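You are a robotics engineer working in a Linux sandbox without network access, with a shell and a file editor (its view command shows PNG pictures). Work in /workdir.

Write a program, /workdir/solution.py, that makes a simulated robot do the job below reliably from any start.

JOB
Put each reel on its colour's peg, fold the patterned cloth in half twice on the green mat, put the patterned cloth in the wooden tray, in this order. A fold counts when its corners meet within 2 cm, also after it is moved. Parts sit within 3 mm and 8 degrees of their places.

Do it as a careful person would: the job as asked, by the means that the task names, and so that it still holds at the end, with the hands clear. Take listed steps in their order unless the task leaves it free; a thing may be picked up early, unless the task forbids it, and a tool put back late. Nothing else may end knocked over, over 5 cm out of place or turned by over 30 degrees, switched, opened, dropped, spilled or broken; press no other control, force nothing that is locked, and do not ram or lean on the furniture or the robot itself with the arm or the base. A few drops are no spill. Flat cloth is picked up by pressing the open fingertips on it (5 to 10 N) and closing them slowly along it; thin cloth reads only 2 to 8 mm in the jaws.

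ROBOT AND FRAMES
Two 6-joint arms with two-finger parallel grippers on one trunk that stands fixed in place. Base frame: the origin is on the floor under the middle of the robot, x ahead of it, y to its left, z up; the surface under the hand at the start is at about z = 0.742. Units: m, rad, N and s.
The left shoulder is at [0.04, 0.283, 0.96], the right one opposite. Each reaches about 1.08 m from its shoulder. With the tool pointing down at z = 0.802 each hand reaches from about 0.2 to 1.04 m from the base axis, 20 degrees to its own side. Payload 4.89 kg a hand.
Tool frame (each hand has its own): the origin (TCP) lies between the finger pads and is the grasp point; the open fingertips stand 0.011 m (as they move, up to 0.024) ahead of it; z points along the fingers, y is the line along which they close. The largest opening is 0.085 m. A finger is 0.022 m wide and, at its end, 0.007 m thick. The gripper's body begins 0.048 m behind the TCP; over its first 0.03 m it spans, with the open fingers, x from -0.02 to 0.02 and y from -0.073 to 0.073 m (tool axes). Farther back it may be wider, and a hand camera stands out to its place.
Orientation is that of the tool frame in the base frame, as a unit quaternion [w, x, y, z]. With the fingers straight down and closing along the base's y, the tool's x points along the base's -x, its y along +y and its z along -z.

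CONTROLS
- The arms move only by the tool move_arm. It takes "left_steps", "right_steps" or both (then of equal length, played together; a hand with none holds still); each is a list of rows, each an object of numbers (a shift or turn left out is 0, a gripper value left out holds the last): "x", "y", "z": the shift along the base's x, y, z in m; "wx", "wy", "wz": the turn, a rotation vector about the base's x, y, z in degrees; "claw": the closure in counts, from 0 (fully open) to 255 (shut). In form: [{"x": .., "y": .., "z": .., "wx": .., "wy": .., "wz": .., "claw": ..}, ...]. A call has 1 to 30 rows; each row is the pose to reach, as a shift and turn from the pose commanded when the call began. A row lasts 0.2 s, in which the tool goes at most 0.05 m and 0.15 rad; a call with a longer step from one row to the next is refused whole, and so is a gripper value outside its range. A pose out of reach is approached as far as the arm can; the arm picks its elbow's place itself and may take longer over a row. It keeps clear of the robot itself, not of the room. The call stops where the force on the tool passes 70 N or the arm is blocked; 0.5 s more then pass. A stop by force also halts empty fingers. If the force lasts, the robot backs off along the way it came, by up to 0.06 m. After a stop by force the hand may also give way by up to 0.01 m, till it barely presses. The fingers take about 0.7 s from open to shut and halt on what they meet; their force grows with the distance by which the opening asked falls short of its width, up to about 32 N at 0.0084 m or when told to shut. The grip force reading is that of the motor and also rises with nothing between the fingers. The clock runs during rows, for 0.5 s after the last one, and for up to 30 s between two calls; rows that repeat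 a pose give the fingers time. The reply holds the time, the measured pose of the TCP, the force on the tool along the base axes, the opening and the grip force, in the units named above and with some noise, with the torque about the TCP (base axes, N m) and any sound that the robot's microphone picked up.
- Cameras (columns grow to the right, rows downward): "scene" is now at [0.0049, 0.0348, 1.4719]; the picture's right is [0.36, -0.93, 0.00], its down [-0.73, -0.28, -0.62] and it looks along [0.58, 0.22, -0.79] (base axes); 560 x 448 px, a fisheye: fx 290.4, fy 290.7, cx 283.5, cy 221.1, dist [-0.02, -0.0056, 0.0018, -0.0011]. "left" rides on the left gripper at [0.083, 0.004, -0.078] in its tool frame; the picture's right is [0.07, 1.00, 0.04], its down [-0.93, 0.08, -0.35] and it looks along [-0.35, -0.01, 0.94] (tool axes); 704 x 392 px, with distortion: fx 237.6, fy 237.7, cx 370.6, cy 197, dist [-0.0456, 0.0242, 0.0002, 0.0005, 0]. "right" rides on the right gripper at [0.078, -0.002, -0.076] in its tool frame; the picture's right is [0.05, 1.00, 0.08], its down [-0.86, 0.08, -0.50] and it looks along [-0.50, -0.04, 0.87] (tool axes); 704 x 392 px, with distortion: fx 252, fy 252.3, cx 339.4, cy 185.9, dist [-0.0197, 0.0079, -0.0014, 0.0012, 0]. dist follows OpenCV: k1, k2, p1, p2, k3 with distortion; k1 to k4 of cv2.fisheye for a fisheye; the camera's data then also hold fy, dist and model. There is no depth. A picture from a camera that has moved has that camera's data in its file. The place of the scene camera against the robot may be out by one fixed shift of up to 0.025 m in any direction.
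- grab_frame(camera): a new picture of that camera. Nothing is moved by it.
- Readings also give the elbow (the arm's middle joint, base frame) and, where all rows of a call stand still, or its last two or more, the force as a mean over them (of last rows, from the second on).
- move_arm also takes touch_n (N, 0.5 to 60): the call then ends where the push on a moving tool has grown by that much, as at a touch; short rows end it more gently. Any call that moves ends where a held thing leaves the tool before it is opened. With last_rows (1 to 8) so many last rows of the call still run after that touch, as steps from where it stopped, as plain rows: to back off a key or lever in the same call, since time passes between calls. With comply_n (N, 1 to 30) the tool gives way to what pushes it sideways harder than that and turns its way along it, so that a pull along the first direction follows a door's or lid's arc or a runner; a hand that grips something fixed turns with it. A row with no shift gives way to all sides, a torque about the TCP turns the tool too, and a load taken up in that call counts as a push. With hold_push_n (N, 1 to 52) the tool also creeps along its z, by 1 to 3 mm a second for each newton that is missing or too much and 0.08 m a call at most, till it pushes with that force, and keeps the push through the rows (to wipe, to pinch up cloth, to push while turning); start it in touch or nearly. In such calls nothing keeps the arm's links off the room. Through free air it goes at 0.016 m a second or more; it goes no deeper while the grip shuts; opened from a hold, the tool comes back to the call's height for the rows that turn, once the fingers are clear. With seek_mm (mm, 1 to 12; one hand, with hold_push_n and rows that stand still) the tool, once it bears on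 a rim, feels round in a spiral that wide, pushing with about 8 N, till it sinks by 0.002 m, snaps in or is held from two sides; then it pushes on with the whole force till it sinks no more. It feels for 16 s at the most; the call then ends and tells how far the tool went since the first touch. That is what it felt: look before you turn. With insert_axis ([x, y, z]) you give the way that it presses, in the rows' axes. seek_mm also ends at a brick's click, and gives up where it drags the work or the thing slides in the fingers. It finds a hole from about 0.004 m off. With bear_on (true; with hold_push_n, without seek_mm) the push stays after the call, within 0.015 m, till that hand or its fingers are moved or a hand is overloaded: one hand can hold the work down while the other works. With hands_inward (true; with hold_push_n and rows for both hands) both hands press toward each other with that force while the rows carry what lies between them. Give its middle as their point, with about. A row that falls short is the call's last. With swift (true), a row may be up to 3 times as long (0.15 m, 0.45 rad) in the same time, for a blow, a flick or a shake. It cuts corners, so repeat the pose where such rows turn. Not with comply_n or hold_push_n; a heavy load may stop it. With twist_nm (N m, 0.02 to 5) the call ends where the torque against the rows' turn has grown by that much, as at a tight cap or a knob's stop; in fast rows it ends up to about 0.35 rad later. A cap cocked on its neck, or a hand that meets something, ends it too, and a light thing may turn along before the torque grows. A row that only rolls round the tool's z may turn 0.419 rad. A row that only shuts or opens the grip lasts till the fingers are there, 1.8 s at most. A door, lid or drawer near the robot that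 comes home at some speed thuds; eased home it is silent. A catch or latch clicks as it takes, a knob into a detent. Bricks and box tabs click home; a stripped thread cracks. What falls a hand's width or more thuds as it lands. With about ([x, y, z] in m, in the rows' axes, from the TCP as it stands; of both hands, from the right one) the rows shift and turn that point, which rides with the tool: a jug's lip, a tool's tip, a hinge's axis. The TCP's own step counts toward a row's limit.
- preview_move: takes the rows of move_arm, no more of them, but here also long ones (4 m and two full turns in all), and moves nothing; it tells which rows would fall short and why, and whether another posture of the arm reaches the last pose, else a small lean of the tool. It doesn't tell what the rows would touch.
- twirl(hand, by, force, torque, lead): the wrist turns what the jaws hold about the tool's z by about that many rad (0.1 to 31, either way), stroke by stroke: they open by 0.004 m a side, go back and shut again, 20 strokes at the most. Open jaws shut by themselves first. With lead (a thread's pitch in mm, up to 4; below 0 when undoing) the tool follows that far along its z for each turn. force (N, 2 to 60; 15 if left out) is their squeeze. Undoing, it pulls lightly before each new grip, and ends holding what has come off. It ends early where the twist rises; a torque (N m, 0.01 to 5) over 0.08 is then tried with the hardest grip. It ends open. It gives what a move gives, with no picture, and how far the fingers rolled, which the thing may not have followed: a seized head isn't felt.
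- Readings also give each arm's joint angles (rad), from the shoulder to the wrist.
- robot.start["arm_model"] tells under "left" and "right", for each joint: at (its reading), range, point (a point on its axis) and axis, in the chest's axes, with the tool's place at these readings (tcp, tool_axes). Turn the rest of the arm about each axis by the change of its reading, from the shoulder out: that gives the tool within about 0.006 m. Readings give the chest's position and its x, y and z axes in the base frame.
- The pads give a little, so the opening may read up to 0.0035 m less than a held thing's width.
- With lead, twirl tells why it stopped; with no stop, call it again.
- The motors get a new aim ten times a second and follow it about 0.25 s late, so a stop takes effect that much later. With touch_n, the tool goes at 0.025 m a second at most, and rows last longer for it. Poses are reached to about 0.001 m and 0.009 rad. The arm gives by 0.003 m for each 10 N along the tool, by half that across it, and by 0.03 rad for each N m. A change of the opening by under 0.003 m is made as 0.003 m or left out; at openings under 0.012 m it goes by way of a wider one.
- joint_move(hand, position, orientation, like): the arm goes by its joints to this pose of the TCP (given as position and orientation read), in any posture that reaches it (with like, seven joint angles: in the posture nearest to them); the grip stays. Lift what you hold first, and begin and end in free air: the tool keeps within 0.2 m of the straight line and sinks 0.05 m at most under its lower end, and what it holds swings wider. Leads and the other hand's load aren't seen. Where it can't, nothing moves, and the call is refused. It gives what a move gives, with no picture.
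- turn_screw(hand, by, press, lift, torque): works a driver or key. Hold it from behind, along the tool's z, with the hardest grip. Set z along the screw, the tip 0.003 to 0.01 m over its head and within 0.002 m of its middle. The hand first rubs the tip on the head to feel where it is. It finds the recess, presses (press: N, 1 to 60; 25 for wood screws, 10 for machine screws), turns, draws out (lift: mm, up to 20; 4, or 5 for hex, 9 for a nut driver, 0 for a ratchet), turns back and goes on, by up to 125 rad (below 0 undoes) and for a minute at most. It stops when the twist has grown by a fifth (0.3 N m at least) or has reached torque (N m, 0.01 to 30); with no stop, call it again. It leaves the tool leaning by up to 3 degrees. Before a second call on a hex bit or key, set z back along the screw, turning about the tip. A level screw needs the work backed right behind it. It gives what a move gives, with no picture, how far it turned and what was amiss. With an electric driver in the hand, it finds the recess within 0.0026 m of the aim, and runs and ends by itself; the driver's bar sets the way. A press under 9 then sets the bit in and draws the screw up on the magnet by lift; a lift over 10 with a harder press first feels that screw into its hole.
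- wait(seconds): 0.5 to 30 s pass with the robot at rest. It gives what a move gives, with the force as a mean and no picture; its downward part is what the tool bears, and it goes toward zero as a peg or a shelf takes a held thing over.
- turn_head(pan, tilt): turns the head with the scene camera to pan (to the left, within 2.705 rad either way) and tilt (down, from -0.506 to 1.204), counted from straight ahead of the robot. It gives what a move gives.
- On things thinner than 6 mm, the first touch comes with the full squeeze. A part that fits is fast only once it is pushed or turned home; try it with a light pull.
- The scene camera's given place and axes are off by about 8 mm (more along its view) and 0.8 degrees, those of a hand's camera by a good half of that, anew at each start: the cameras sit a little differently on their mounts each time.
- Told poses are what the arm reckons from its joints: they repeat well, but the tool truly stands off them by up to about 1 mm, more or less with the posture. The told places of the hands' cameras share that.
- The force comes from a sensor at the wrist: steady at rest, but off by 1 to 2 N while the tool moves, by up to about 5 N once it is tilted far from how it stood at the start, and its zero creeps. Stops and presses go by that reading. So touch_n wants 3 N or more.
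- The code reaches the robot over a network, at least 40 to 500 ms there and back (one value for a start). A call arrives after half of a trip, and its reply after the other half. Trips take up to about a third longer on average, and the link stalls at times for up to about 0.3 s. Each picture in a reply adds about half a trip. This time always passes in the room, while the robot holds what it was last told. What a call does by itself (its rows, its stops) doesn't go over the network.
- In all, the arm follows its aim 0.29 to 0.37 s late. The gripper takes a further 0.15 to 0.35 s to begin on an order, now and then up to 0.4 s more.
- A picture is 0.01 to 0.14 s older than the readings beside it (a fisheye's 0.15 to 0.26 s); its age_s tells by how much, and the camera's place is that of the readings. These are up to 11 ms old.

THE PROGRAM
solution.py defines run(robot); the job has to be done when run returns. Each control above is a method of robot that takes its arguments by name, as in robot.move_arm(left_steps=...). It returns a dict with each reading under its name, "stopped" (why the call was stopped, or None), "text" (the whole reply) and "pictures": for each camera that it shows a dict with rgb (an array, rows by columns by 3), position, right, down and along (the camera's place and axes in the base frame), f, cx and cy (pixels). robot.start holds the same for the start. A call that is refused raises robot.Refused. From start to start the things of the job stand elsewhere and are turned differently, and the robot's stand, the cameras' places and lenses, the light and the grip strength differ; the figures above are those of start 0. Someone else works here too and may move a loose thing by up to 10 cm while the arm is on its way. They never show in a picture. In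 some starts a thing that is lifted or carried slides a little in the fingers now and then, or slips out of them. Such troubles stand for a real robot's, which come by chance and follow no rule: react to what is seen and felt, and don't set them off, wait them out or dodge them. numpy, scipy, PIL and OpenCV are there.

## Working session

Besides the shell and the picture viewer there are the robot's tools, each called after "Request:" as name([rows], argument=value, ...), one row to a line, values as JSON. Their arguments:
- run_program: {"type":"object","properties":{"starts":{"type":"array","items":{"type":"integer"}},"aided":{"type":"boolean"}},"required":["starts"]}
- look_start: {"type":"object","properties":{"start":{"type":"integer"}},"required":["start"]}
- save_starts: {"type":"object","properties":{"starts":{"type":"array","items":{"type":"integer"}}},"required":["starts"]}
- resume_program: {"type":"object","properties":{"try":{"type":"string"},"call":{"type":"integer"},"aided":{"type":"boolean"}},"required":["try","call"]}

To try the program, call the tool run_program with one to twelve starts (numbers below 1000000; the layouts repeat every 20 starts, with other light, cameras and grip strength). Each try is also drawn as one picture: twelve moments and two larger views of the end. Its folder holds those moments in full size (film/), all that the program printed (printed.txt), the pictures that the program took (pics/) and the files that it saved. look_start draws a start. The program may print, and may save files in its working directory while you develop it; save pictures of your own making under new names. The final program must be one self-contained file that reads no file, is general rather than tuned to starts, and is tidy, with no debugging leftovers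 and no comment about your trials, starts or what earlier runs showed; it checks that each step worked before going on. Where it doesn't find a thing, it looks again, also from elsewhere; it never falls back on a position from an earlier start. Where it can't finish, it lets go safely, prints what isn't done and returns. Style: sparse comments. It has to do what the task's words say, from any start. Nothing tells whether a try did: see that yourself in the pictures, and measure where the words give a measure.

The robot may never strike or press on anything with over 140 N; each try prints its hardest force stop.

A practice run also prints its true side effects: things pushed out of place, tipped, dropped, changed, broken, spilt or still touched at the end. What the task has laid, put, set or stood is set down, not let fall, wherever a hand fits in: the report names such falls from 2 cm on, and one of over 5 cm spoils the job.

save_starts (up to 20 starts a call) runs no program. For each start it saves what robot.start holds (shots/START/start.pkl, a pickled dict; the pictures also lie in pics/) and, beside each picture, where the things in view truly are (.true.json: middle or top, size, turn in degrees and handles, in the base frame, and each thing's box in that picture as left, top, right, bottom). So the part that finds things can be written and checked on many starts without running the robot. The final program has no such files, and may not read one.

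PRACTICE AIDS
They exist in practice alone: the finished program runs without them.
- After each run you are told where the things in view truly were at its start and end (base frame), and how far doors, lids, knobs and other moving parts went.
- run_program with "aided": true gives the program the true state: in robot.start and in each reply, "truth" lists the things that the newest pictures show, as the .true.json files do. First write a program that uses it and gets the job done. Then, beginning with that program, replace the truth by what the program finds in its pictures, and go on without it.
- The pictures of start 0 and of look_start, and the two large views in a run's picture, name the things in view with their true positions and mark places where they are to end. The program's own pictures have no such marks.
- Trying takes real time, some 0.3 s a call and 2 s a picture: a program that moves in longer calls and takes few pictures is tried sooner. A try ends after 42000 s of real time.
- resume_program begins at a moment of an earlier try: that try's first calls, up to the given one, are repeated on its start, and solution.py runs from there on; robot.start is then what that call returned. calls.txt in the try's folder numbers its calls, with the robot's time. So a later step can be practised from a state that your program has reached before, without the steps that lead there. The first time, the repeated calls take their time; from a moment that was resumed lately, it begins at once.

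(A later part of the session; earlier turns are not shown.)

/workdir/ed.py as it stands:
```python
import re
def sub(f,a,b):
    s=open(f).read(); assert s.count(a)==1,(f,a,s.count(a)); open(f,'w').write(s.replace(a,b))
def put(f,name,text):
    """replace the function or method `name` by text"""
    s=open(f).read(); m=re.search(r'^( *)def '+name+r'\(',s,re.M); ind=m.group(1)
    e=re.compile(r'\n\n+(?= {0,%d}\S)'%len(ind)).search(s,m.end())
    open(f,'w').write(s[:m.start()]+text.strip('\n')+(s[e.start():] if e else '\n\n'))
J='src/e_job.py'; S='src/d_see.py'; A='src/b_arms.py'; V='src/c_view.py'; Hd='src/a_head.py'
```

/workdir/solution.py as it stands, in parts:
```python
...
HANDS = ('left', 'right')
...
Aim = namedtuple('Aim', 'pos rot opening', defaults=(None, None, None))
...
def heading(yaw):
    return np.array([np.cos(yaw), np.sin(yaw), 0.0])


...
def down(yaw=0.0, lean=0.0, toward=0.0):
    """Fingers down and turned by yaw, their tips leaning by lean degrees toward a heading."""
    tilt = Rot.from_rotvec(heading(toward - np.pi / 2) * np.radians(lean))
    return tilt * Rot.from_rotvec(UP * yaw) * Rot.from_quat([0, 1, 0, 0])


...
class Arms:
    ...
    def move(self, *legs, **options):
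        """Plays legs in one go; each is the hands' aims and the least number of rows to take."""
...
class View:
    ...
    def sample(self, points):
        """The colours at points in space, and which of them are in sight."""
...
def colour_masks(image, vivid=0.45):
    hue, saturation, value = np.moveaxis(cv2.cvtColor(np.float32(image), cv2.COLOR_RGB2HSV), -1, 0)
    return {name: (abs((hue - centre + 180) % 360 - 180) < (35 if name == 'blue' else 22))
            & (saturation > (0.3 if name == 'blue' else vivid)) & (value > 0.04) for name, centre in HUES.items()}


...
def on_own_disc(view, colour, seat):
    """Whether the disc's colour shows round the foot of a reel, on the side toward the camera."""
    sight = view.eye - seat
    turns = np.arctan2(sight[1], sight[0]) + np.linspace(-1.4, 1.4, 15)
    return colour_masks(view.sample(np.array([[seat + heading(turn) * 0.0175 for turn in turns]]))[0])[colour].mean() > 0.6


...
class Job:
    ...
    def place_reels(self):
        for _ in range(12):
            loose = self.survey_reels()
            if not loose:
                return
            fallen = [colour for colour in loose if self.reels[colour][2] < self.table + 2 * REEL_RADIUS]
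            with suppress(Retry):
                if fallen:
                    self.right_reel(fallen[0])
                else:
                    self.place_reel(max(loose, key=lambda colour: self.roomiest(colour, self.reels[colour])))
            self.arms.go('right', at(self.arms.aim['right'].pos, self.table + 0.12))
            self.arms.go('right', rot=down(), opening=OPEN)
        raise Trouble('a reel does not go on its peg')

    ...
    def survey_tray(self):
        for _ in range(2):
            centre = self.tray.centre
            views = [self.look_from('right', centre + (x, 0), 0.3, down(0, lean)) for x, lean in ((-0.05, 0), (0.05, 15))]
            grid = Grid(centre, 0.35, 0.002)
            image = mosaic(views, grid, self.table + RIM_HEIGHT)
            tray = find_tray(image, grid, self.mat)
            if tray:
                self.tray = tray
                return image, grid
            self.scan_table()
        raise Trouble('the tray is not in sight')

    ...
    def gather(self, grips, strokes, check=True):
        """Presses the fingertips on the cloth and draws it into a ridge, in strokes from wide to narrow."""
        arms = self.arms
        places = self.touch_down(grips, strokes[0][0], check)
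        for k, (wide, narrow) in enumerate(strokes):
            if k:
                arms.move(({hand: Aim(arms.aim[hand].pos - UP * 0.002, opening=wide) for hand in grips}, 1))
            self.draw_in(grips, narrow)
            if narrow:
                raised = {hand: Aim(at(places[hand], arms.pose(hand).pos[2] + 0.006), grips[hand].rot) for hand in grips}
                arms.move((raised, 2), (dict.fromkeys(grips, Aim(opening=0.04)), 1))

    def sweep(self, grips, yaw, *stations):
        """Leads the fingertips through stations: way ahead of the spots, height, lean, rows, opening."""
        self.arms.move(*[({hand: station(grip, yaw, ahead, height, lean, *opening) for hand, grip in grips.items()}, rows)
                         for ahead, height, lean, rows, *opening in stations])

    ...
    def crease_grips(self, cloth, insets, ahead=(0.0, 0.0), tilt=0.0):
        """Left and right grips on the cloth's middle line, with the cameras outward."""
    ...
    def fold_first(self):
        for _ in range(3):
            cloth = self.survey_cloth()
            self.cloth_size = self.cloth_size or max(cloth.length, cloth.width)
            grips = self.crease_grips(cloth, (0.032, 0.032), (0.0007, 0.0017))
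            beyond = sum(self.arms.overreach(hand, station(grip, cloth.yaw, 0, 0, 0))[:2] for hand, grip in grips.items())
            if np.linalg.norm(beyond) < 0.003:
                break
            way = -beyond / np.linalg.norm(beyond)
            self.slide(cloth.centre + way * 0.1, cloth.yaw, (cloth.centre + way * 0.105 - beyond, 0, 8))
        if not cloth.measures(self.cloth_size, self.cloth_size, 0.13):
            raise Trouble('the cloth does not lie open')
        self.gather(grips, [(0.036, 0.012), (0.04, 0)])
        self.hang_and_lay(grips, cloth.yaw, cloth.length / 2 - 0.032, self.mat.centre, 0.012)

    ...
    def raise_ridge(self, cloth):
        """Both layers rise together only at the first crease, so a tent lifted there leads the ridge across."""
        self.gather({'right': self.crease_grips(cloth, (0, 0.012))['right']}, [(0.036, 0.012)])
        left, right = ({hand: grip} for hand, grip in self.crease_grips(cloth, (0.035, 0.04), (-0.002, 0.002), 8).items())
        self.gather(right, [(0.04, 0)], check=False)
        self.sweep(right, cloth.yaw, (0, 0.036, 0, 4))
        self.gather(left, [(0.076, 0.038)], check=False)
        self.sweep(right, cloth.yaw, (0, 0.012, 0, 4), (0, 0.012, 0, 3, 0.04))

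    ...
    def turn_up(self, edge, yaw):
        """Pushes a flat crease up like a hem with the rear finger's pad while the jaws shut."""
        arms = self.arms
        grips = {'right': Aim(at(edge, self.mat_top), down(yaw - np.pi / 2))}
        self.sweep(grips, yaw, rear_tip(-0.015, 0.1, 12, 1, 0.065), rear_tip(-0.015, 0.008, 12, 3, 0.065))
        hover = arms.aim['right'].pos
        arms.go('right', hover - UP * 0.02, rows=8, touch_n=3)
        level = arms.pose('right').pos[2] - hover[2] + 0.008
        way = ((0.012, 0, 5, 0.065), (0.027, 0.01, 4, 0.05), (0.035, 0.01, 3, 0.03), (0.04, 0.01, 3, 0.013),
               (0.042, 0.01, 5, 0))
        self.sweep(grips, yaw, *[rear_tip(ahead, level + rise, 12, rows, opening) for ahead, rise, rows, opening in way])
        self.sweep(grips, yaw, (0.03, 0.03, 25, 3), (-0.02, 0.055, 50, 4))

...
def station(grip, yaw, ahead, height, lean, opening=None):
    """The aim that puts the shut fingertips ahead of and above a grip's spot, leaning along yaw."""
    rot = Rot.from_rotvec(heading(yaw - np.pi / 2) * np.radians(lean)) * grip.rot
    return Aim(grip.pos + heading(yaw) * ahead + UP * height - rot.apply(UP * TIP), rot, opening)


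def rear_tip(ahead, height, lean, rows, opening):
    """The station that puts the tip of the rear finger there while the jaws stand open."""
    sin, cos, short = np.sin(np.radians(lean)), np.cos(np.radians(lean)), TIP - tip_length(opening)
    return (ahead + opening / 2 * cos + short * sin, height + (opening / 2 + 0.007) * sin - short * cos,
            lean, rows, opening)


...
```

```bash
cd /workdir && cat > /tmp/e.py <<'EOF'
from ed import *
sub(S,"""    return colour_masks(view.sample(np.array([[seat + heading(turn) * 0.0175 for turn in turns]]))[0])[colour].mean() > 0.6
""","""    arc = np.array([[seat + heading(turn) * 0.0175 for turn in turns]])
    return colour_masks(view.sample(arc)[0])[colour].mean() > 0.6
""")
sub(J,"""0.3, down(0, lean)) for x, lean in ((-0.05, 0), (0.05, 15))]""","""0.3, down(0, lean))
                     for x, lean in ((-0.05, 0), (0.05, 15))]""")
sub(J,"""            with suppress(Retry):
                self.arms.move(*[(dict.fromkeys(hands, Aim(opening=opening)), 1) for opening in openings], hold_push_n=6)
""","""            legs = [(dict.fromkeys(hands, Aim(opening=opening)), 1) for opening in openings]
            with suppress(Retry):
                self.arms.move(*legs, hold_push_n=6)
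""")
sub(J,"""+ 0.006), grips[hand].rot) for hand in grips}""","""+ 0.006), grip.rot)
                          for hand, grip in grips.items()}""")
sub(J,"""        self.arms.move(*[({hand: station(grip, yaw, ahead, height, lean, *opening) for hand, grip in grips.items()}, rows)
""","""        self.arms.move(*[({hand: station(grips[hand], yaw, ahead, height, lean, *opening) for hand in grips}, rows)
""")
sub(J,"""station(grip, cloth.yaw, 0, 0, 0))[:2] for hand, grip in grips.items())""","""station(grips[hand], cloth.yaw, 0, 0, 0))[:2] for hand in grips)""")
sub(J,"""        left, right = ({hand: grip} for hand, grip in self.crease_grips(cloth, (0.035, 0.04), (-0.002, 0.002), 8).items())
""","""        grips = self.crease_grips(cloth, (0.035, 0.04), (-0.002, 0.002), 8)
        left, right = ({hand: grips[hand]} for hand in HANDS)
""")
sub(J,"""rear_tip(ahead, level + rise, 12, rows, opening) for ahead, rise, rows, opening in way])""","""rear_tip(ahead, level + rise, 12, *rest) for ahead, rise, *rest in way])""")
EOF
PYTHONPATH=. python3 /tmp/e.py; cat src/*.py > solution.py; awk 'length>120' solution.py; python3 -c "import solution"; cp -r src src_066; grep -n "print\|open(" solution.py; ls runs/065_start1239 | grep -v shot
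```

```text
961:            print(f'Not done: {", ".join(undone)} ({trouble}).')
calls.txt
film
film.png
log.txt
pics
printed.txt
solution.py
```

Request:
run_program(starts=[2000,2001,2002,2003,2004,2005,2006,2007,2008,2009])

```text
start 2000: the program ran to its end; ended at 557 s after 297 calls; force stops 0; side effects: none; picture: runs/066_start2000/film.png
truly, at the start (base frame, m): blue thread reel middle [0.511, -0.238, 0.764], turned 43.0 degrees; yellow thread reel middle [0.513, -0.086, 0.764], turned -180.0 degrees; red thread reel middle [0.533, -0.286, 0.764], turned -100.0 degrees; patterned cloth middle [0.649, 0.188, 0.745], its own corners [[0.844, 0.025, 0.744], [0.814, 0.38, 0.744], [0.455, 0.352, 0.744], [0.485, -0.006, 0.744]], 100% lying open; green mat top [0.665, 0.164, 0.744], turned 87.0 degrees; order tray top [0.73, -0.232, 0.748], turned -92.0 degrees; wooden tray middle [0.73, -0.232, 0.758], turned -92.0 degrees; reel holder middle [0.453, -0.223, 0.764], turned -96.0 degrees
truly, at the end (base frame, m): blue thread reel middle [0.458, -0.164, 0.776], turned 79.0 degrees; yellow thread reel middle [0.452, -0.224, 0.776], turned 69.0 degrees; red thread reel middle [0.447, -0.282, 0.776], turned -13.0 degrees; patterned cloth middle [0.739, -0.232, 0.751], its own corners [[0.676, -0.132, 0.749], [0.677, -0.135, 0.748], [0.677, -0.129, 0.748], [0.679, -0.136, 0.749]], 23% lying open; green mat top [0.665, 0.164, 0.744], turned 87.0 degrees; order tray top [0.73, -0.232, 0.748], turned -92.0 degrees; wooden tray middle [0.73, -0.232, 0.758], turned -92.0 degrees; teal t-shirt middle [0.673, 0.628, 0.768], its own corners (two of the hem, then the upper outer ends) [[0.691, 0.619, 0.743], [0.659, 0.679, 0.744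], [0.639, 0.716, 0.748], [0.736, 0.552, 0.743]], the middle of its top edge [0.678, 0.742, 0.744], 24% lying open; reel holder middle [0.453, -0.223, 0.764], turned -96.0 degrees

start 2001: the program ran to its end; ended at 430 s after 234 calls; force stops 0; side effects: none; picture: runs/066_start2001/film.png
truly, at the start (base frame, m): blue thread reel middle [0.503, -0.255, 0.756], turned -80.0 degrees; yellow thread reel middle [0.604, -0.213, 0.756], turned 123.0 degrees; red thread reel middle [0.538, -0.109, 0.756], turned -39.0 degrees; patterned cloth middle [0.608, 0.254, 0.739], its own corners [[0.822, 0.116, 0.738], [0.748, 0.465, 0.738], [0.395, 0.392, 0.738], [0.47, 0.041, 0.738]], 100% lying open; green mat top [0.623, 0.28, 0.738], turned 95.0 degrees; order tray top [0.765, -0.091, 0.741], turned -77.0 degrees; reel holder middle [0.468, -0.113, 0.756], turned -94.0 degrees; wooden tray middle [0.765, -0.091, 0.751], turned -77.0 degrees
truly, at the end (base frame, m): blue thread reel middle [0.472, -0.059, 0.767], turned -19.0 degrees; yellow thread reel middle [0.468, -0.113, 0.767], turned -177.0 degrees; red thread reel middle [0.464, -0.167, 0.767], turned 16.0 degrees; patterned cloth middle [0.782, -0.088, 0.744], its own corners [[0.706, 0.004, 0.743], [0.708, -0.002, 0.741], [0.707, 0.004, 0.742], [0.707, 0.004, 0.742]], 23% lying open; green mat top [0.623, 0.28, 0.738], turned 95.0 degrees; order tray top [0.765, -0.091, 0.741], turned -77.0 degrees; wooden tray middle [0.765, -0.091, 0.751], turned -77.0 degrees; teal t-shirt middle [0.567, 0.741, 0.762], its own corners (two of the hem, then the upper outer ends) [[0.586, 0.735, 0.737], [0.546, 0.79, 0.738], [0.521, 0.824, 0.742], [0.64, 0.675, 0.737]], the middle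 of its top edge [0.556, 0.856, 0.738], 24% lying open

start 2002: the program ran to its end; ended at 537 s after 298 calls; force stops 0; side effects: none; picture: runs/066_start2002/film.png
truly, at the start (base frame, m): blue thread reel middle [0.515, -0.459, 0.754], turned 160.0 degrees; yellow thread reel middle [0.506, -0.198, 0.754], turned -67.0 degrees; red thread reel middle [0.552, -0.338, 0.754], turned -175.0 degrees; patterned cloth middle [0.733, 0.011, 0.736], its own corners [[0.907, -0.173, 0.735], [0.92, 0.183, 0.735], [0.56, 0.198, 0.735], [0.547, -0.162, 0.735]], 100% lying open; green mat top [0.72, 0.036, 0.735], turned 85.0 degrees; order tray top [0.751, -0.361, 0.738], turned -94.0 degrees; reel holder middle [0.49, -0.328, 0.754], turned -83.0 degrees; wooden tray middle [0.751, -0.361, 0.749], turned -94.0 degrees
truly, at the end (base frame, m): blue thread reel middle [0.483, -0.27, 0.766], turned 106.0 degrees; yellow thread reel middle [0.49, -0.329, 0.766], turned 130.0 degrees; red thread reel middle [0.496, -0.386, 0.766], turned 142.0 degrees; patterned cloth middle [0.76, -0.369, 0.742], its own corners [[0.7, -0.269, 0.742], [0.708, -0.27, 0.739], [0.703, -0.264, 0.739], [0.698, -0.272, 0.74]], 21% lying open; green mat top [0.72, 0.036, 0.735], turned 85.0 degrees; order tray top [0.751, -0.361, 0.738], turned -94.0 degrees; wooden tray middle [0.751, -0.361, 0.749], turned -94.0 degrees; teal t-shirt middle [0.745, 0.499, 0.759], its own corners (two of the hem, then the upper outer ends) [[0.762, 0.49, 0.734], [0.733, 0.551, 0.735], [0.714, 0.589, 0.739], [0.805, 0.421, 0.734]], the middle of its top edge [0.754, 0.614, 0.735], 24% lying open; spray bottle middle [0.964, 0.41, 0.868], turned -167.0 degrees; reel holder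 middle [0.49, -0.328, 0.754], turned -83.0 degrees

start 2003: the program ran to its end; ended at 471 s after 222 calls; force stops 0; side effects: none; picture: runs/066_start2003/film.png
truly, at the start (base frame, m): blue thread reel middle [0.664, -0.271, 0.755], turned 95.0 degrees; yellow thread reel middle [0.63, -0.125, 0.755], turned -1.0 degrees; red thread reel middle [0.651, -0.188, 0.755], turned 104.0 degrees; patterned cloth middle [0.785, 0.15, 0.736], its own corners [[0.971, -0.022, 0.735], [0.96, 0.334, 0.735], [0.6, 0.324, 0.735], [0.612, -0.036, 0.735]], 100% lying open; green mat top [0.765, 0.145, 0.735], turned 92.0 degrees; order tray top [0.861, -0.249, 0.738], turned -99.0 degrees; reel holder middle [0.59, -0.267, 0.755], turned -78.0 degrees; wooden tray middle [0.861, -0.249, 0.748], turned -99.0 degrees
truly, at the end (base frame, m): blue thread reel middle [0.577, -0.207, 0.768], turned 59.0 degrees; yellow thread reel middle [0.59, -0.268, 0.768], turned -37.0 degrees; red thread reel middle [0.604, -0.329, 0.768], turned 92.0 degrees; patterned cloth middle [0.864, -0.258, 0.742], its own corners [[0.807, -0.151, 0.739], [0.799, -0.167, 0.738], [0.811, -0.154, 0.738], [0.807, -0.155, 0.739]], 22% lying open; green mat top [0.765, 0.145, 0.735], turned 92.0 degrees; order tray top [0.861, -0.249, 0.738], turned -99.0 degrees; wooden tray middle [0.861, -0.249, 0.748], turned -99.0 degrees; teal t-shirt middle [0.734, 0.608, 0.759], its own corners (two of the hem, then the upper outer ends) [[0.752, 0.601, 0.734], [0.715, 0.658, 0.734], [0.692, 0.693, 0.738], [0.803, 0.538, 0.734]], the middle of its top edge [0.728, 0.723, 0.734], 24% lying open; reel holder middle [0.59, -0.267, 0.755], turned -78.0 degrees; glue bottle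 middle [1.026, 0.523, 0.82], turned -136.0 degrees

start 2004: the program ran to its end; ended at 398 s after 222 calls; force stops 0; side effects: none; picture: runs/066_start2004/film.png
truly, at the start (base frame, m): blue thread reel middle [0.48, -0.326, 0.756], turned -170.0 degrees; yellow thread reel middle [0.597, -0.225, 0.756], turned 92.0 degrees; red thread reel middle [0.514, -0.054, 0.756], turned -139.0 degrees; patterned cloth middle [0.686, 0.193, 0.739], its own corners [[0.883, 0.033, 0.738], [0.849, 0.388, 0.738], [0.49, 0.355, 0.738], [0.524, -0.003, 0.738]], 100% lying open; green mat top [0.709, 0.191, 0.738], turned 87.0 degrees; order tray top [0.77, -0.222, 0.741], turned -100.0 degrees; reel holder middle [0.485, -0.194, 0.756], turned -87.0 degrees; wooden tray middle [0.77, -0.222, 0.752], turned -100.0 degrees
truly, at the end (base frame, m): blue thread reel middle [0.483, -0.14, 0.767], turned 136.0 degrees; yellow thread reel middle [0.486, -0.194, 0.767], turned 33.0 degrees; red thread reel middle [0.488, -0.248, 0.767], turned 161.0 degrees; patterned cloth middle [0.774, -0.229, 0.745], its own corners [[0.726, -0.124, 0.743], [0.719, -0.129, 0.742], [0.726, -0.121, 0.742], [0.726, -0.124, 0.742]], 21% lying open; green mat top [0.709, 0.191, 0.738], turned 87.0 degrees; order tray top [0.77, -0.222, 0.741], turned -100.0 degrees; wooden tray middle [0.77, -0.222, 0.752], turned -100.0 degrees; teal t-shirt middle [0.72, 0.655, 0.762], its own corners (two of the hem, then the upper outer ends) [[0.737, 0.647, 0.737], [0.706, 0.707, 0.737], [0.686, 0.744, 0.741], [0.782, 0.579, 0.737]], the middle of its top edge [0.725, 0.77, 0.737], 24% lying open; spray bottle middle [0.951, 0.601, 0.871], turned 45.0 degrees; reel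 holder middle [0.485, -0.194, 0.756], turned -87.0 degrees

start 2005: the program ran to its end; ended at 445 s after 234 calls; force stops 0; side effects: none; picture: runs/066_start2005/film.png
truly, at the start (base frame, m): blue thread reel middle [0.62, -0.15, 0.769], turned -14.0 degrees; yellow thread reel middle [0.698, -0.206, 0.769], turned 22.0 degrees; red thread reel middle [0.672, -0.262, 0.769], turned -8.0 degrees; patterned cloth middle [0.833, 0.081, 0.749], its own corners [[1.003, -0.107, 0.748], [1.023, 0.249, 0.748], [0.663, 0.27, 0.748], [0.643, -0.089, 0.748]], 100% lying open; green mat top [0.814, 0.082, 0.748], turned 84.0 degrees; order tray top [0.868, -0.332, 0.751], turned -85.0 degrees; reel holder middle [0.58, -0.289, 0.769], turned -108.0 degrees; glue bottle middle [0.649, 0.53, 0.834], turned -61.0 degrees
truly, at the end (base frame, m): blue thread reel middle [0.599, -0.23, 0.782], turned 16.0 degrees; yellow thread reel middle [0.581, -0.289, 0.782], turned 58.0 degrees; red thread reel middle [0.562, -0.348, 0.782], turned -2.0 degrees; patterned cloth middle [0.879, -0.338, 0.755], its own corners [[0.808, -0.249, 0.753], [0.807, -0.248, 0.752], [0.809, -0.239, 0.752], [0.808, -0.247, 0.752]], 22% lying open; green mat top [0.814, 0.082, 0.748], turned 84.0 degrees; order tray top [0.868, -0.332, 0.751], turned -85.0 degrees; glue bottle middle [0.649, 0.53, 0.834], turned -61.0 degrees; wooden tray middle [0.868, -0.332, 0.762], turned -85.0 degrees; teal t-shirt middle [0.848, 0.545, 0.772], its own corners (two of the hem, then the upper outer ends) [[0.865, 0.536, 0.747], [0.836, 0.597, 0.747], [0.818, 0.635, 0.751], [0.906, 0.466, 0.747]], the middle of its top edge [0.858, 0.66, 0.748], 24% lying open; spray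 bottle middle [1.034, 0.508, 0.881], turned -169.0 degrees; reel holder middle [0.58, -0.289, 0.769], turned -108.0 degrees

start 2006: the program ran to its end; ended at 436 s after 223 calls; force stops 0; side effects: none; picture: runs/066_start2006/film.png
truly, at the start (base frame, m): blue thread reel middle [0.616, -0.16, 0.754], turned -153.0 degrees; yellow thread reel middle [0.634, -0.303, 0.754], turned 115.0 degrees; red thread reel middle [0.616, -0.356, 0.754], turned -1.0 degrees; patterned cloth middle [0.767, 0.149, 0.736], its own corners [[0.966, -0.007, 0.735], [0.925, 0.347, 0.735], [0.568, 0.307, 0.735], [0.609, -0.05, 0.735]], 100% lying open; green mat top [0.742, 0.143, 0.735], turned 90.0 degrees; order tray top [0.817, -0.251, 0.738], turned -95.0 degrees; reel holder middle [0.554, -0.249, 0.754], turned -89.0 degrees; wooden tray middle [0.817, -0.251, 0.747], turned -95.0 degrees
truly, at the end (base frame, m): blue thread reel middle [0.552, -0.194, 0.765], turned 153.0 degrees; yellow thread reel middle [0.553, -0.251, 0.765], turned 62.0 degrees; red thread reel middle [0.555, -0.308, 0.765], turned -91.0 degrees; patterned cloth middle [0.824, -0.257, 0.742], its own corners [[0.772, -0.152, 0.74], [0.762, -0.163, 0.738], [0.761, -0.155, 0.738], [0.765, -0.158, 0.739]], 22% lying open; green mat top [0.742, 0.143, 0.735], turned 90.0 degrees; order tray top [0.817, -0.251, 0.738], turned -95.0 degrees; wooden tray middle [0.817, -0.251, 0.747], turned -95.0 degrees; teal t-shirt middle [0.727, 0.607, 0.759], its own corners (two of the hem, then the upper outer ends) [[0.745, 0.599, 0.734], [0.71, 0.657, 0.734], [0.688, 0.693, 0.738], [0.793, 0.534, 0.734]], the middle of its top edge [0.726, 0.722, 0.734], 24% lying open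; glue bottle middle [1.129, -0.275, 0.82], turned 172.0 degrees; reel holder middle [0.554, -0.25, 0.754], turned -89.0 degrees

start 2007: the program ran to its end; ended at 462 s after 234 calls; force stops 0; side effects: none; picture: runs/066_start2007/film.png
truly, at the start (base frame, m): blue thread reel middle [0.631, -0.308, 0.76], turned 126.0 degrees; yellow thread reel middle [0.63, -0.049, 0.76], turned 78.0 degrees; red thread reel middle [0.637, -0.209, 0.76], turned -101.0 degrees; patterned cloth middle [0.782, 0.22, 0.741], its own corners [[0.969, 0.049, 0.741], [0.956, 0.405, 0.741], [0.596, 0.393, 0.741], [0.61, 0.034, 0.741]], 100% lying open; green mat top [0.759, 0.205, 0.74], turned 90.0 degrees; order tray top [0.805, -0.187, 0.743], turned -86.0 degrees; reel holder middle [0.56, -0.179, 0.76], turned -80.0 degrees
truly, at the end (base frame, m): blue thread reel middle [0.55, -0.121, 0.772], turned 84.0 degrees; yellow thread reel middle [0.561, -0.179, 0.772], turned 36.0 degrees; red thread reel middle [0.571, -0.238, 0.772], turned -156.0 degrees; patterned cloth middle [0.814, -0.189, 0.746], its own corners [[0.737, -0.095, 0.745], [0.746, -0.095, 0.743], [0.747, -0.094, 0.744], [0.749, -0.094, 0.744]], 23% lying open; green mat top [0.759, 0.205, 0.74], turned 90.0 degrees; order tray top [0.805, -0.187, 0.743], turned -86.0 degrees; wooden tray middle [0.805, -0.187, 0.753], turned -86.0 degrees; teal t-shirt middle [0.749, 0.669, 0.764], its own corners (two of the hem, then the upper outer ends) [[0.766, 0.661, 0.74], [0.733, 0.719, 0.74], [0.711, 0.756, 0.744], [0.815, 0.596, 0.739]], the middle of its top edge [0.749, 0.784, 0.74], 24% lying open; spray bottle middle [1.122, -0.194, 0.873], turned -164.0 degrees; reel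 holder middle [0.56, -0.179, 0.76], turned -80.0 degrees

start 2008: the program ran to its end; ended at 421 s after 222 calls; force stops 0; side effects: none; picture: runs/066_start2008/film.png
truly, at the start (base frame, m): blue thread reel middle [0.624, -0.442, 0.766], turned -121.0 degrees; yellow thread reel middle [0.612, -0.255, 0.766], turned 4.0 degrees; red thread reel middle [0.575, -0.441, 0.766], turned -9.0 degrees; patterned cloth middle [0.689, 0.089, 0.746], its own corners [[0.873, -0.085, 0.746], [0.865, 0.272, 0.746], [0.505, 0.265, 0.746], [0.513, -0.095, 0.746]], 100% lying open; green mat top [0.679, 0.07, 0.746], turned 93.0 degrees; order tray top [0.793, -0.321, 0.748], turned -81.0 degrees; reel holder middle [0.516, -0.332, 0.766], turned -92.0 degrees; wooden tray middle [0.793, -0.321, 0.758], turned -81.0 degrees
truly, at the end (base frame, m): blue thread reel middle [0.518, -0.27, 0.778], turned -74.0 degrees; yellow thread reel middle [0.516, -0.332, 0.778], turned 46.0 degrees; red thread reel middle [0.513, -0.393, 0.778], turned 38.0 degrees; patterned cloth middle [0.802, -0.324, 0.751], its own corners [[0.714, -0.245, 0.75], [0.722, -0.24, 0.749], [0.721, -0.234, 0.749], [0.719, -0.241, 0.75]], 24% lying open; green mat top [0.679, 0.07, 0.746], turned 93.0 degrees; order tray top [0.793, -0.321, 0.748], turned -81.0 degrees; wooden tray middle [0.793, -0.321, 0.758], turned -81.0 degrees; teal t-shirt middle [0.642, 0.533, 0.769], its own corners (two of the hem, then the upper outer ends) [[0.66, 0.526, 0.745], [0.623, 0.582, 0.745], [0.599, 0.617, 0.749], [0.712, 0.463, 0.744]], the middle of its top edge [0.635, 0.647, 0.745], 24% lying open; reel holder middle [0.516, -0.332, 0.766], turned -92.0 degrees

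start 2009: the program ran to its end; ended at 530 s after 257 calls; force stops 0; side effects: none; picture: runs/066_start2009/film.png
truly, at the start (base frame, m): blue thread reel middle [0.597, -0.213, 0.763], turned 74.0 degrees; yellow thread reel middle [0.635, -0.397, 0.763], turned -141.0 degrees; red thread reel middle [0.712, -0.254, 0.763], turned -41.0 degrees; patterned cloth middle [0.827, 0.021, 0.744], its own corners [[0.997, -0.167, 0.744], [1.017, 0.189, 0.744], [0.658, 0.211, 0.744], [0.637, -0.148, 0.744]], 100% lying open; green mat top [0.81, 0.024, 0.743], turned 84.0 degrees; order tray top [0.869, -0.354, 0.746], turned -91.0 degrees; reel holder middle [0.571, -0.346, 0.763], turned -95.0 degrees; wooden tray middle [0.869, -0.354, 0.756], turned -91.0 degrees
truly, at the end (base frame, m): blue thread reel middle [0.576, -0.286, 0.776], turned 91.0 degrees; yellow thread reel middle [0.571, -0.345, 0.776], turned -93.0 degrees; red thread reel middle [0.566, -0.405, 0.776], turned 7.0 degrees; patterned cloth middle [0.875, -0.364, 0.75], its own corners [[0.808, -0.272, 0.748], [0.811, -0.266, 0.746], [0.806, -0.264, 0.747], [0.803, -0.277, 0.747]], 22% lying open; green mat top [0.81, 0.024, 0.743], turned 84.0 degrees; order tray top [0.869, -0.354, 0.746], turned -91.0 degrees; glue bottle middle [0.647, 0.447, 0.829], turned -63.0 degrees; wooden tray middle [0.869, -0.354, 0.756], turned -91.0 degrees; teal t-shirt middle [0.847, 0.487, 0.767], its own corners (two of the hem, then the upper outer ends) [[0.864, 0.478, 0.743], [0.836, 0.539, 0.743], [0.818, 0.578, 0.747], [0.905, 0.408, 0.742]], the middle of its top edge [0.858, 0.601, 0.743], 24% lying open; spray bottle middle [1.041, 0.406, 0.876], turned -172.0 degrees
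```

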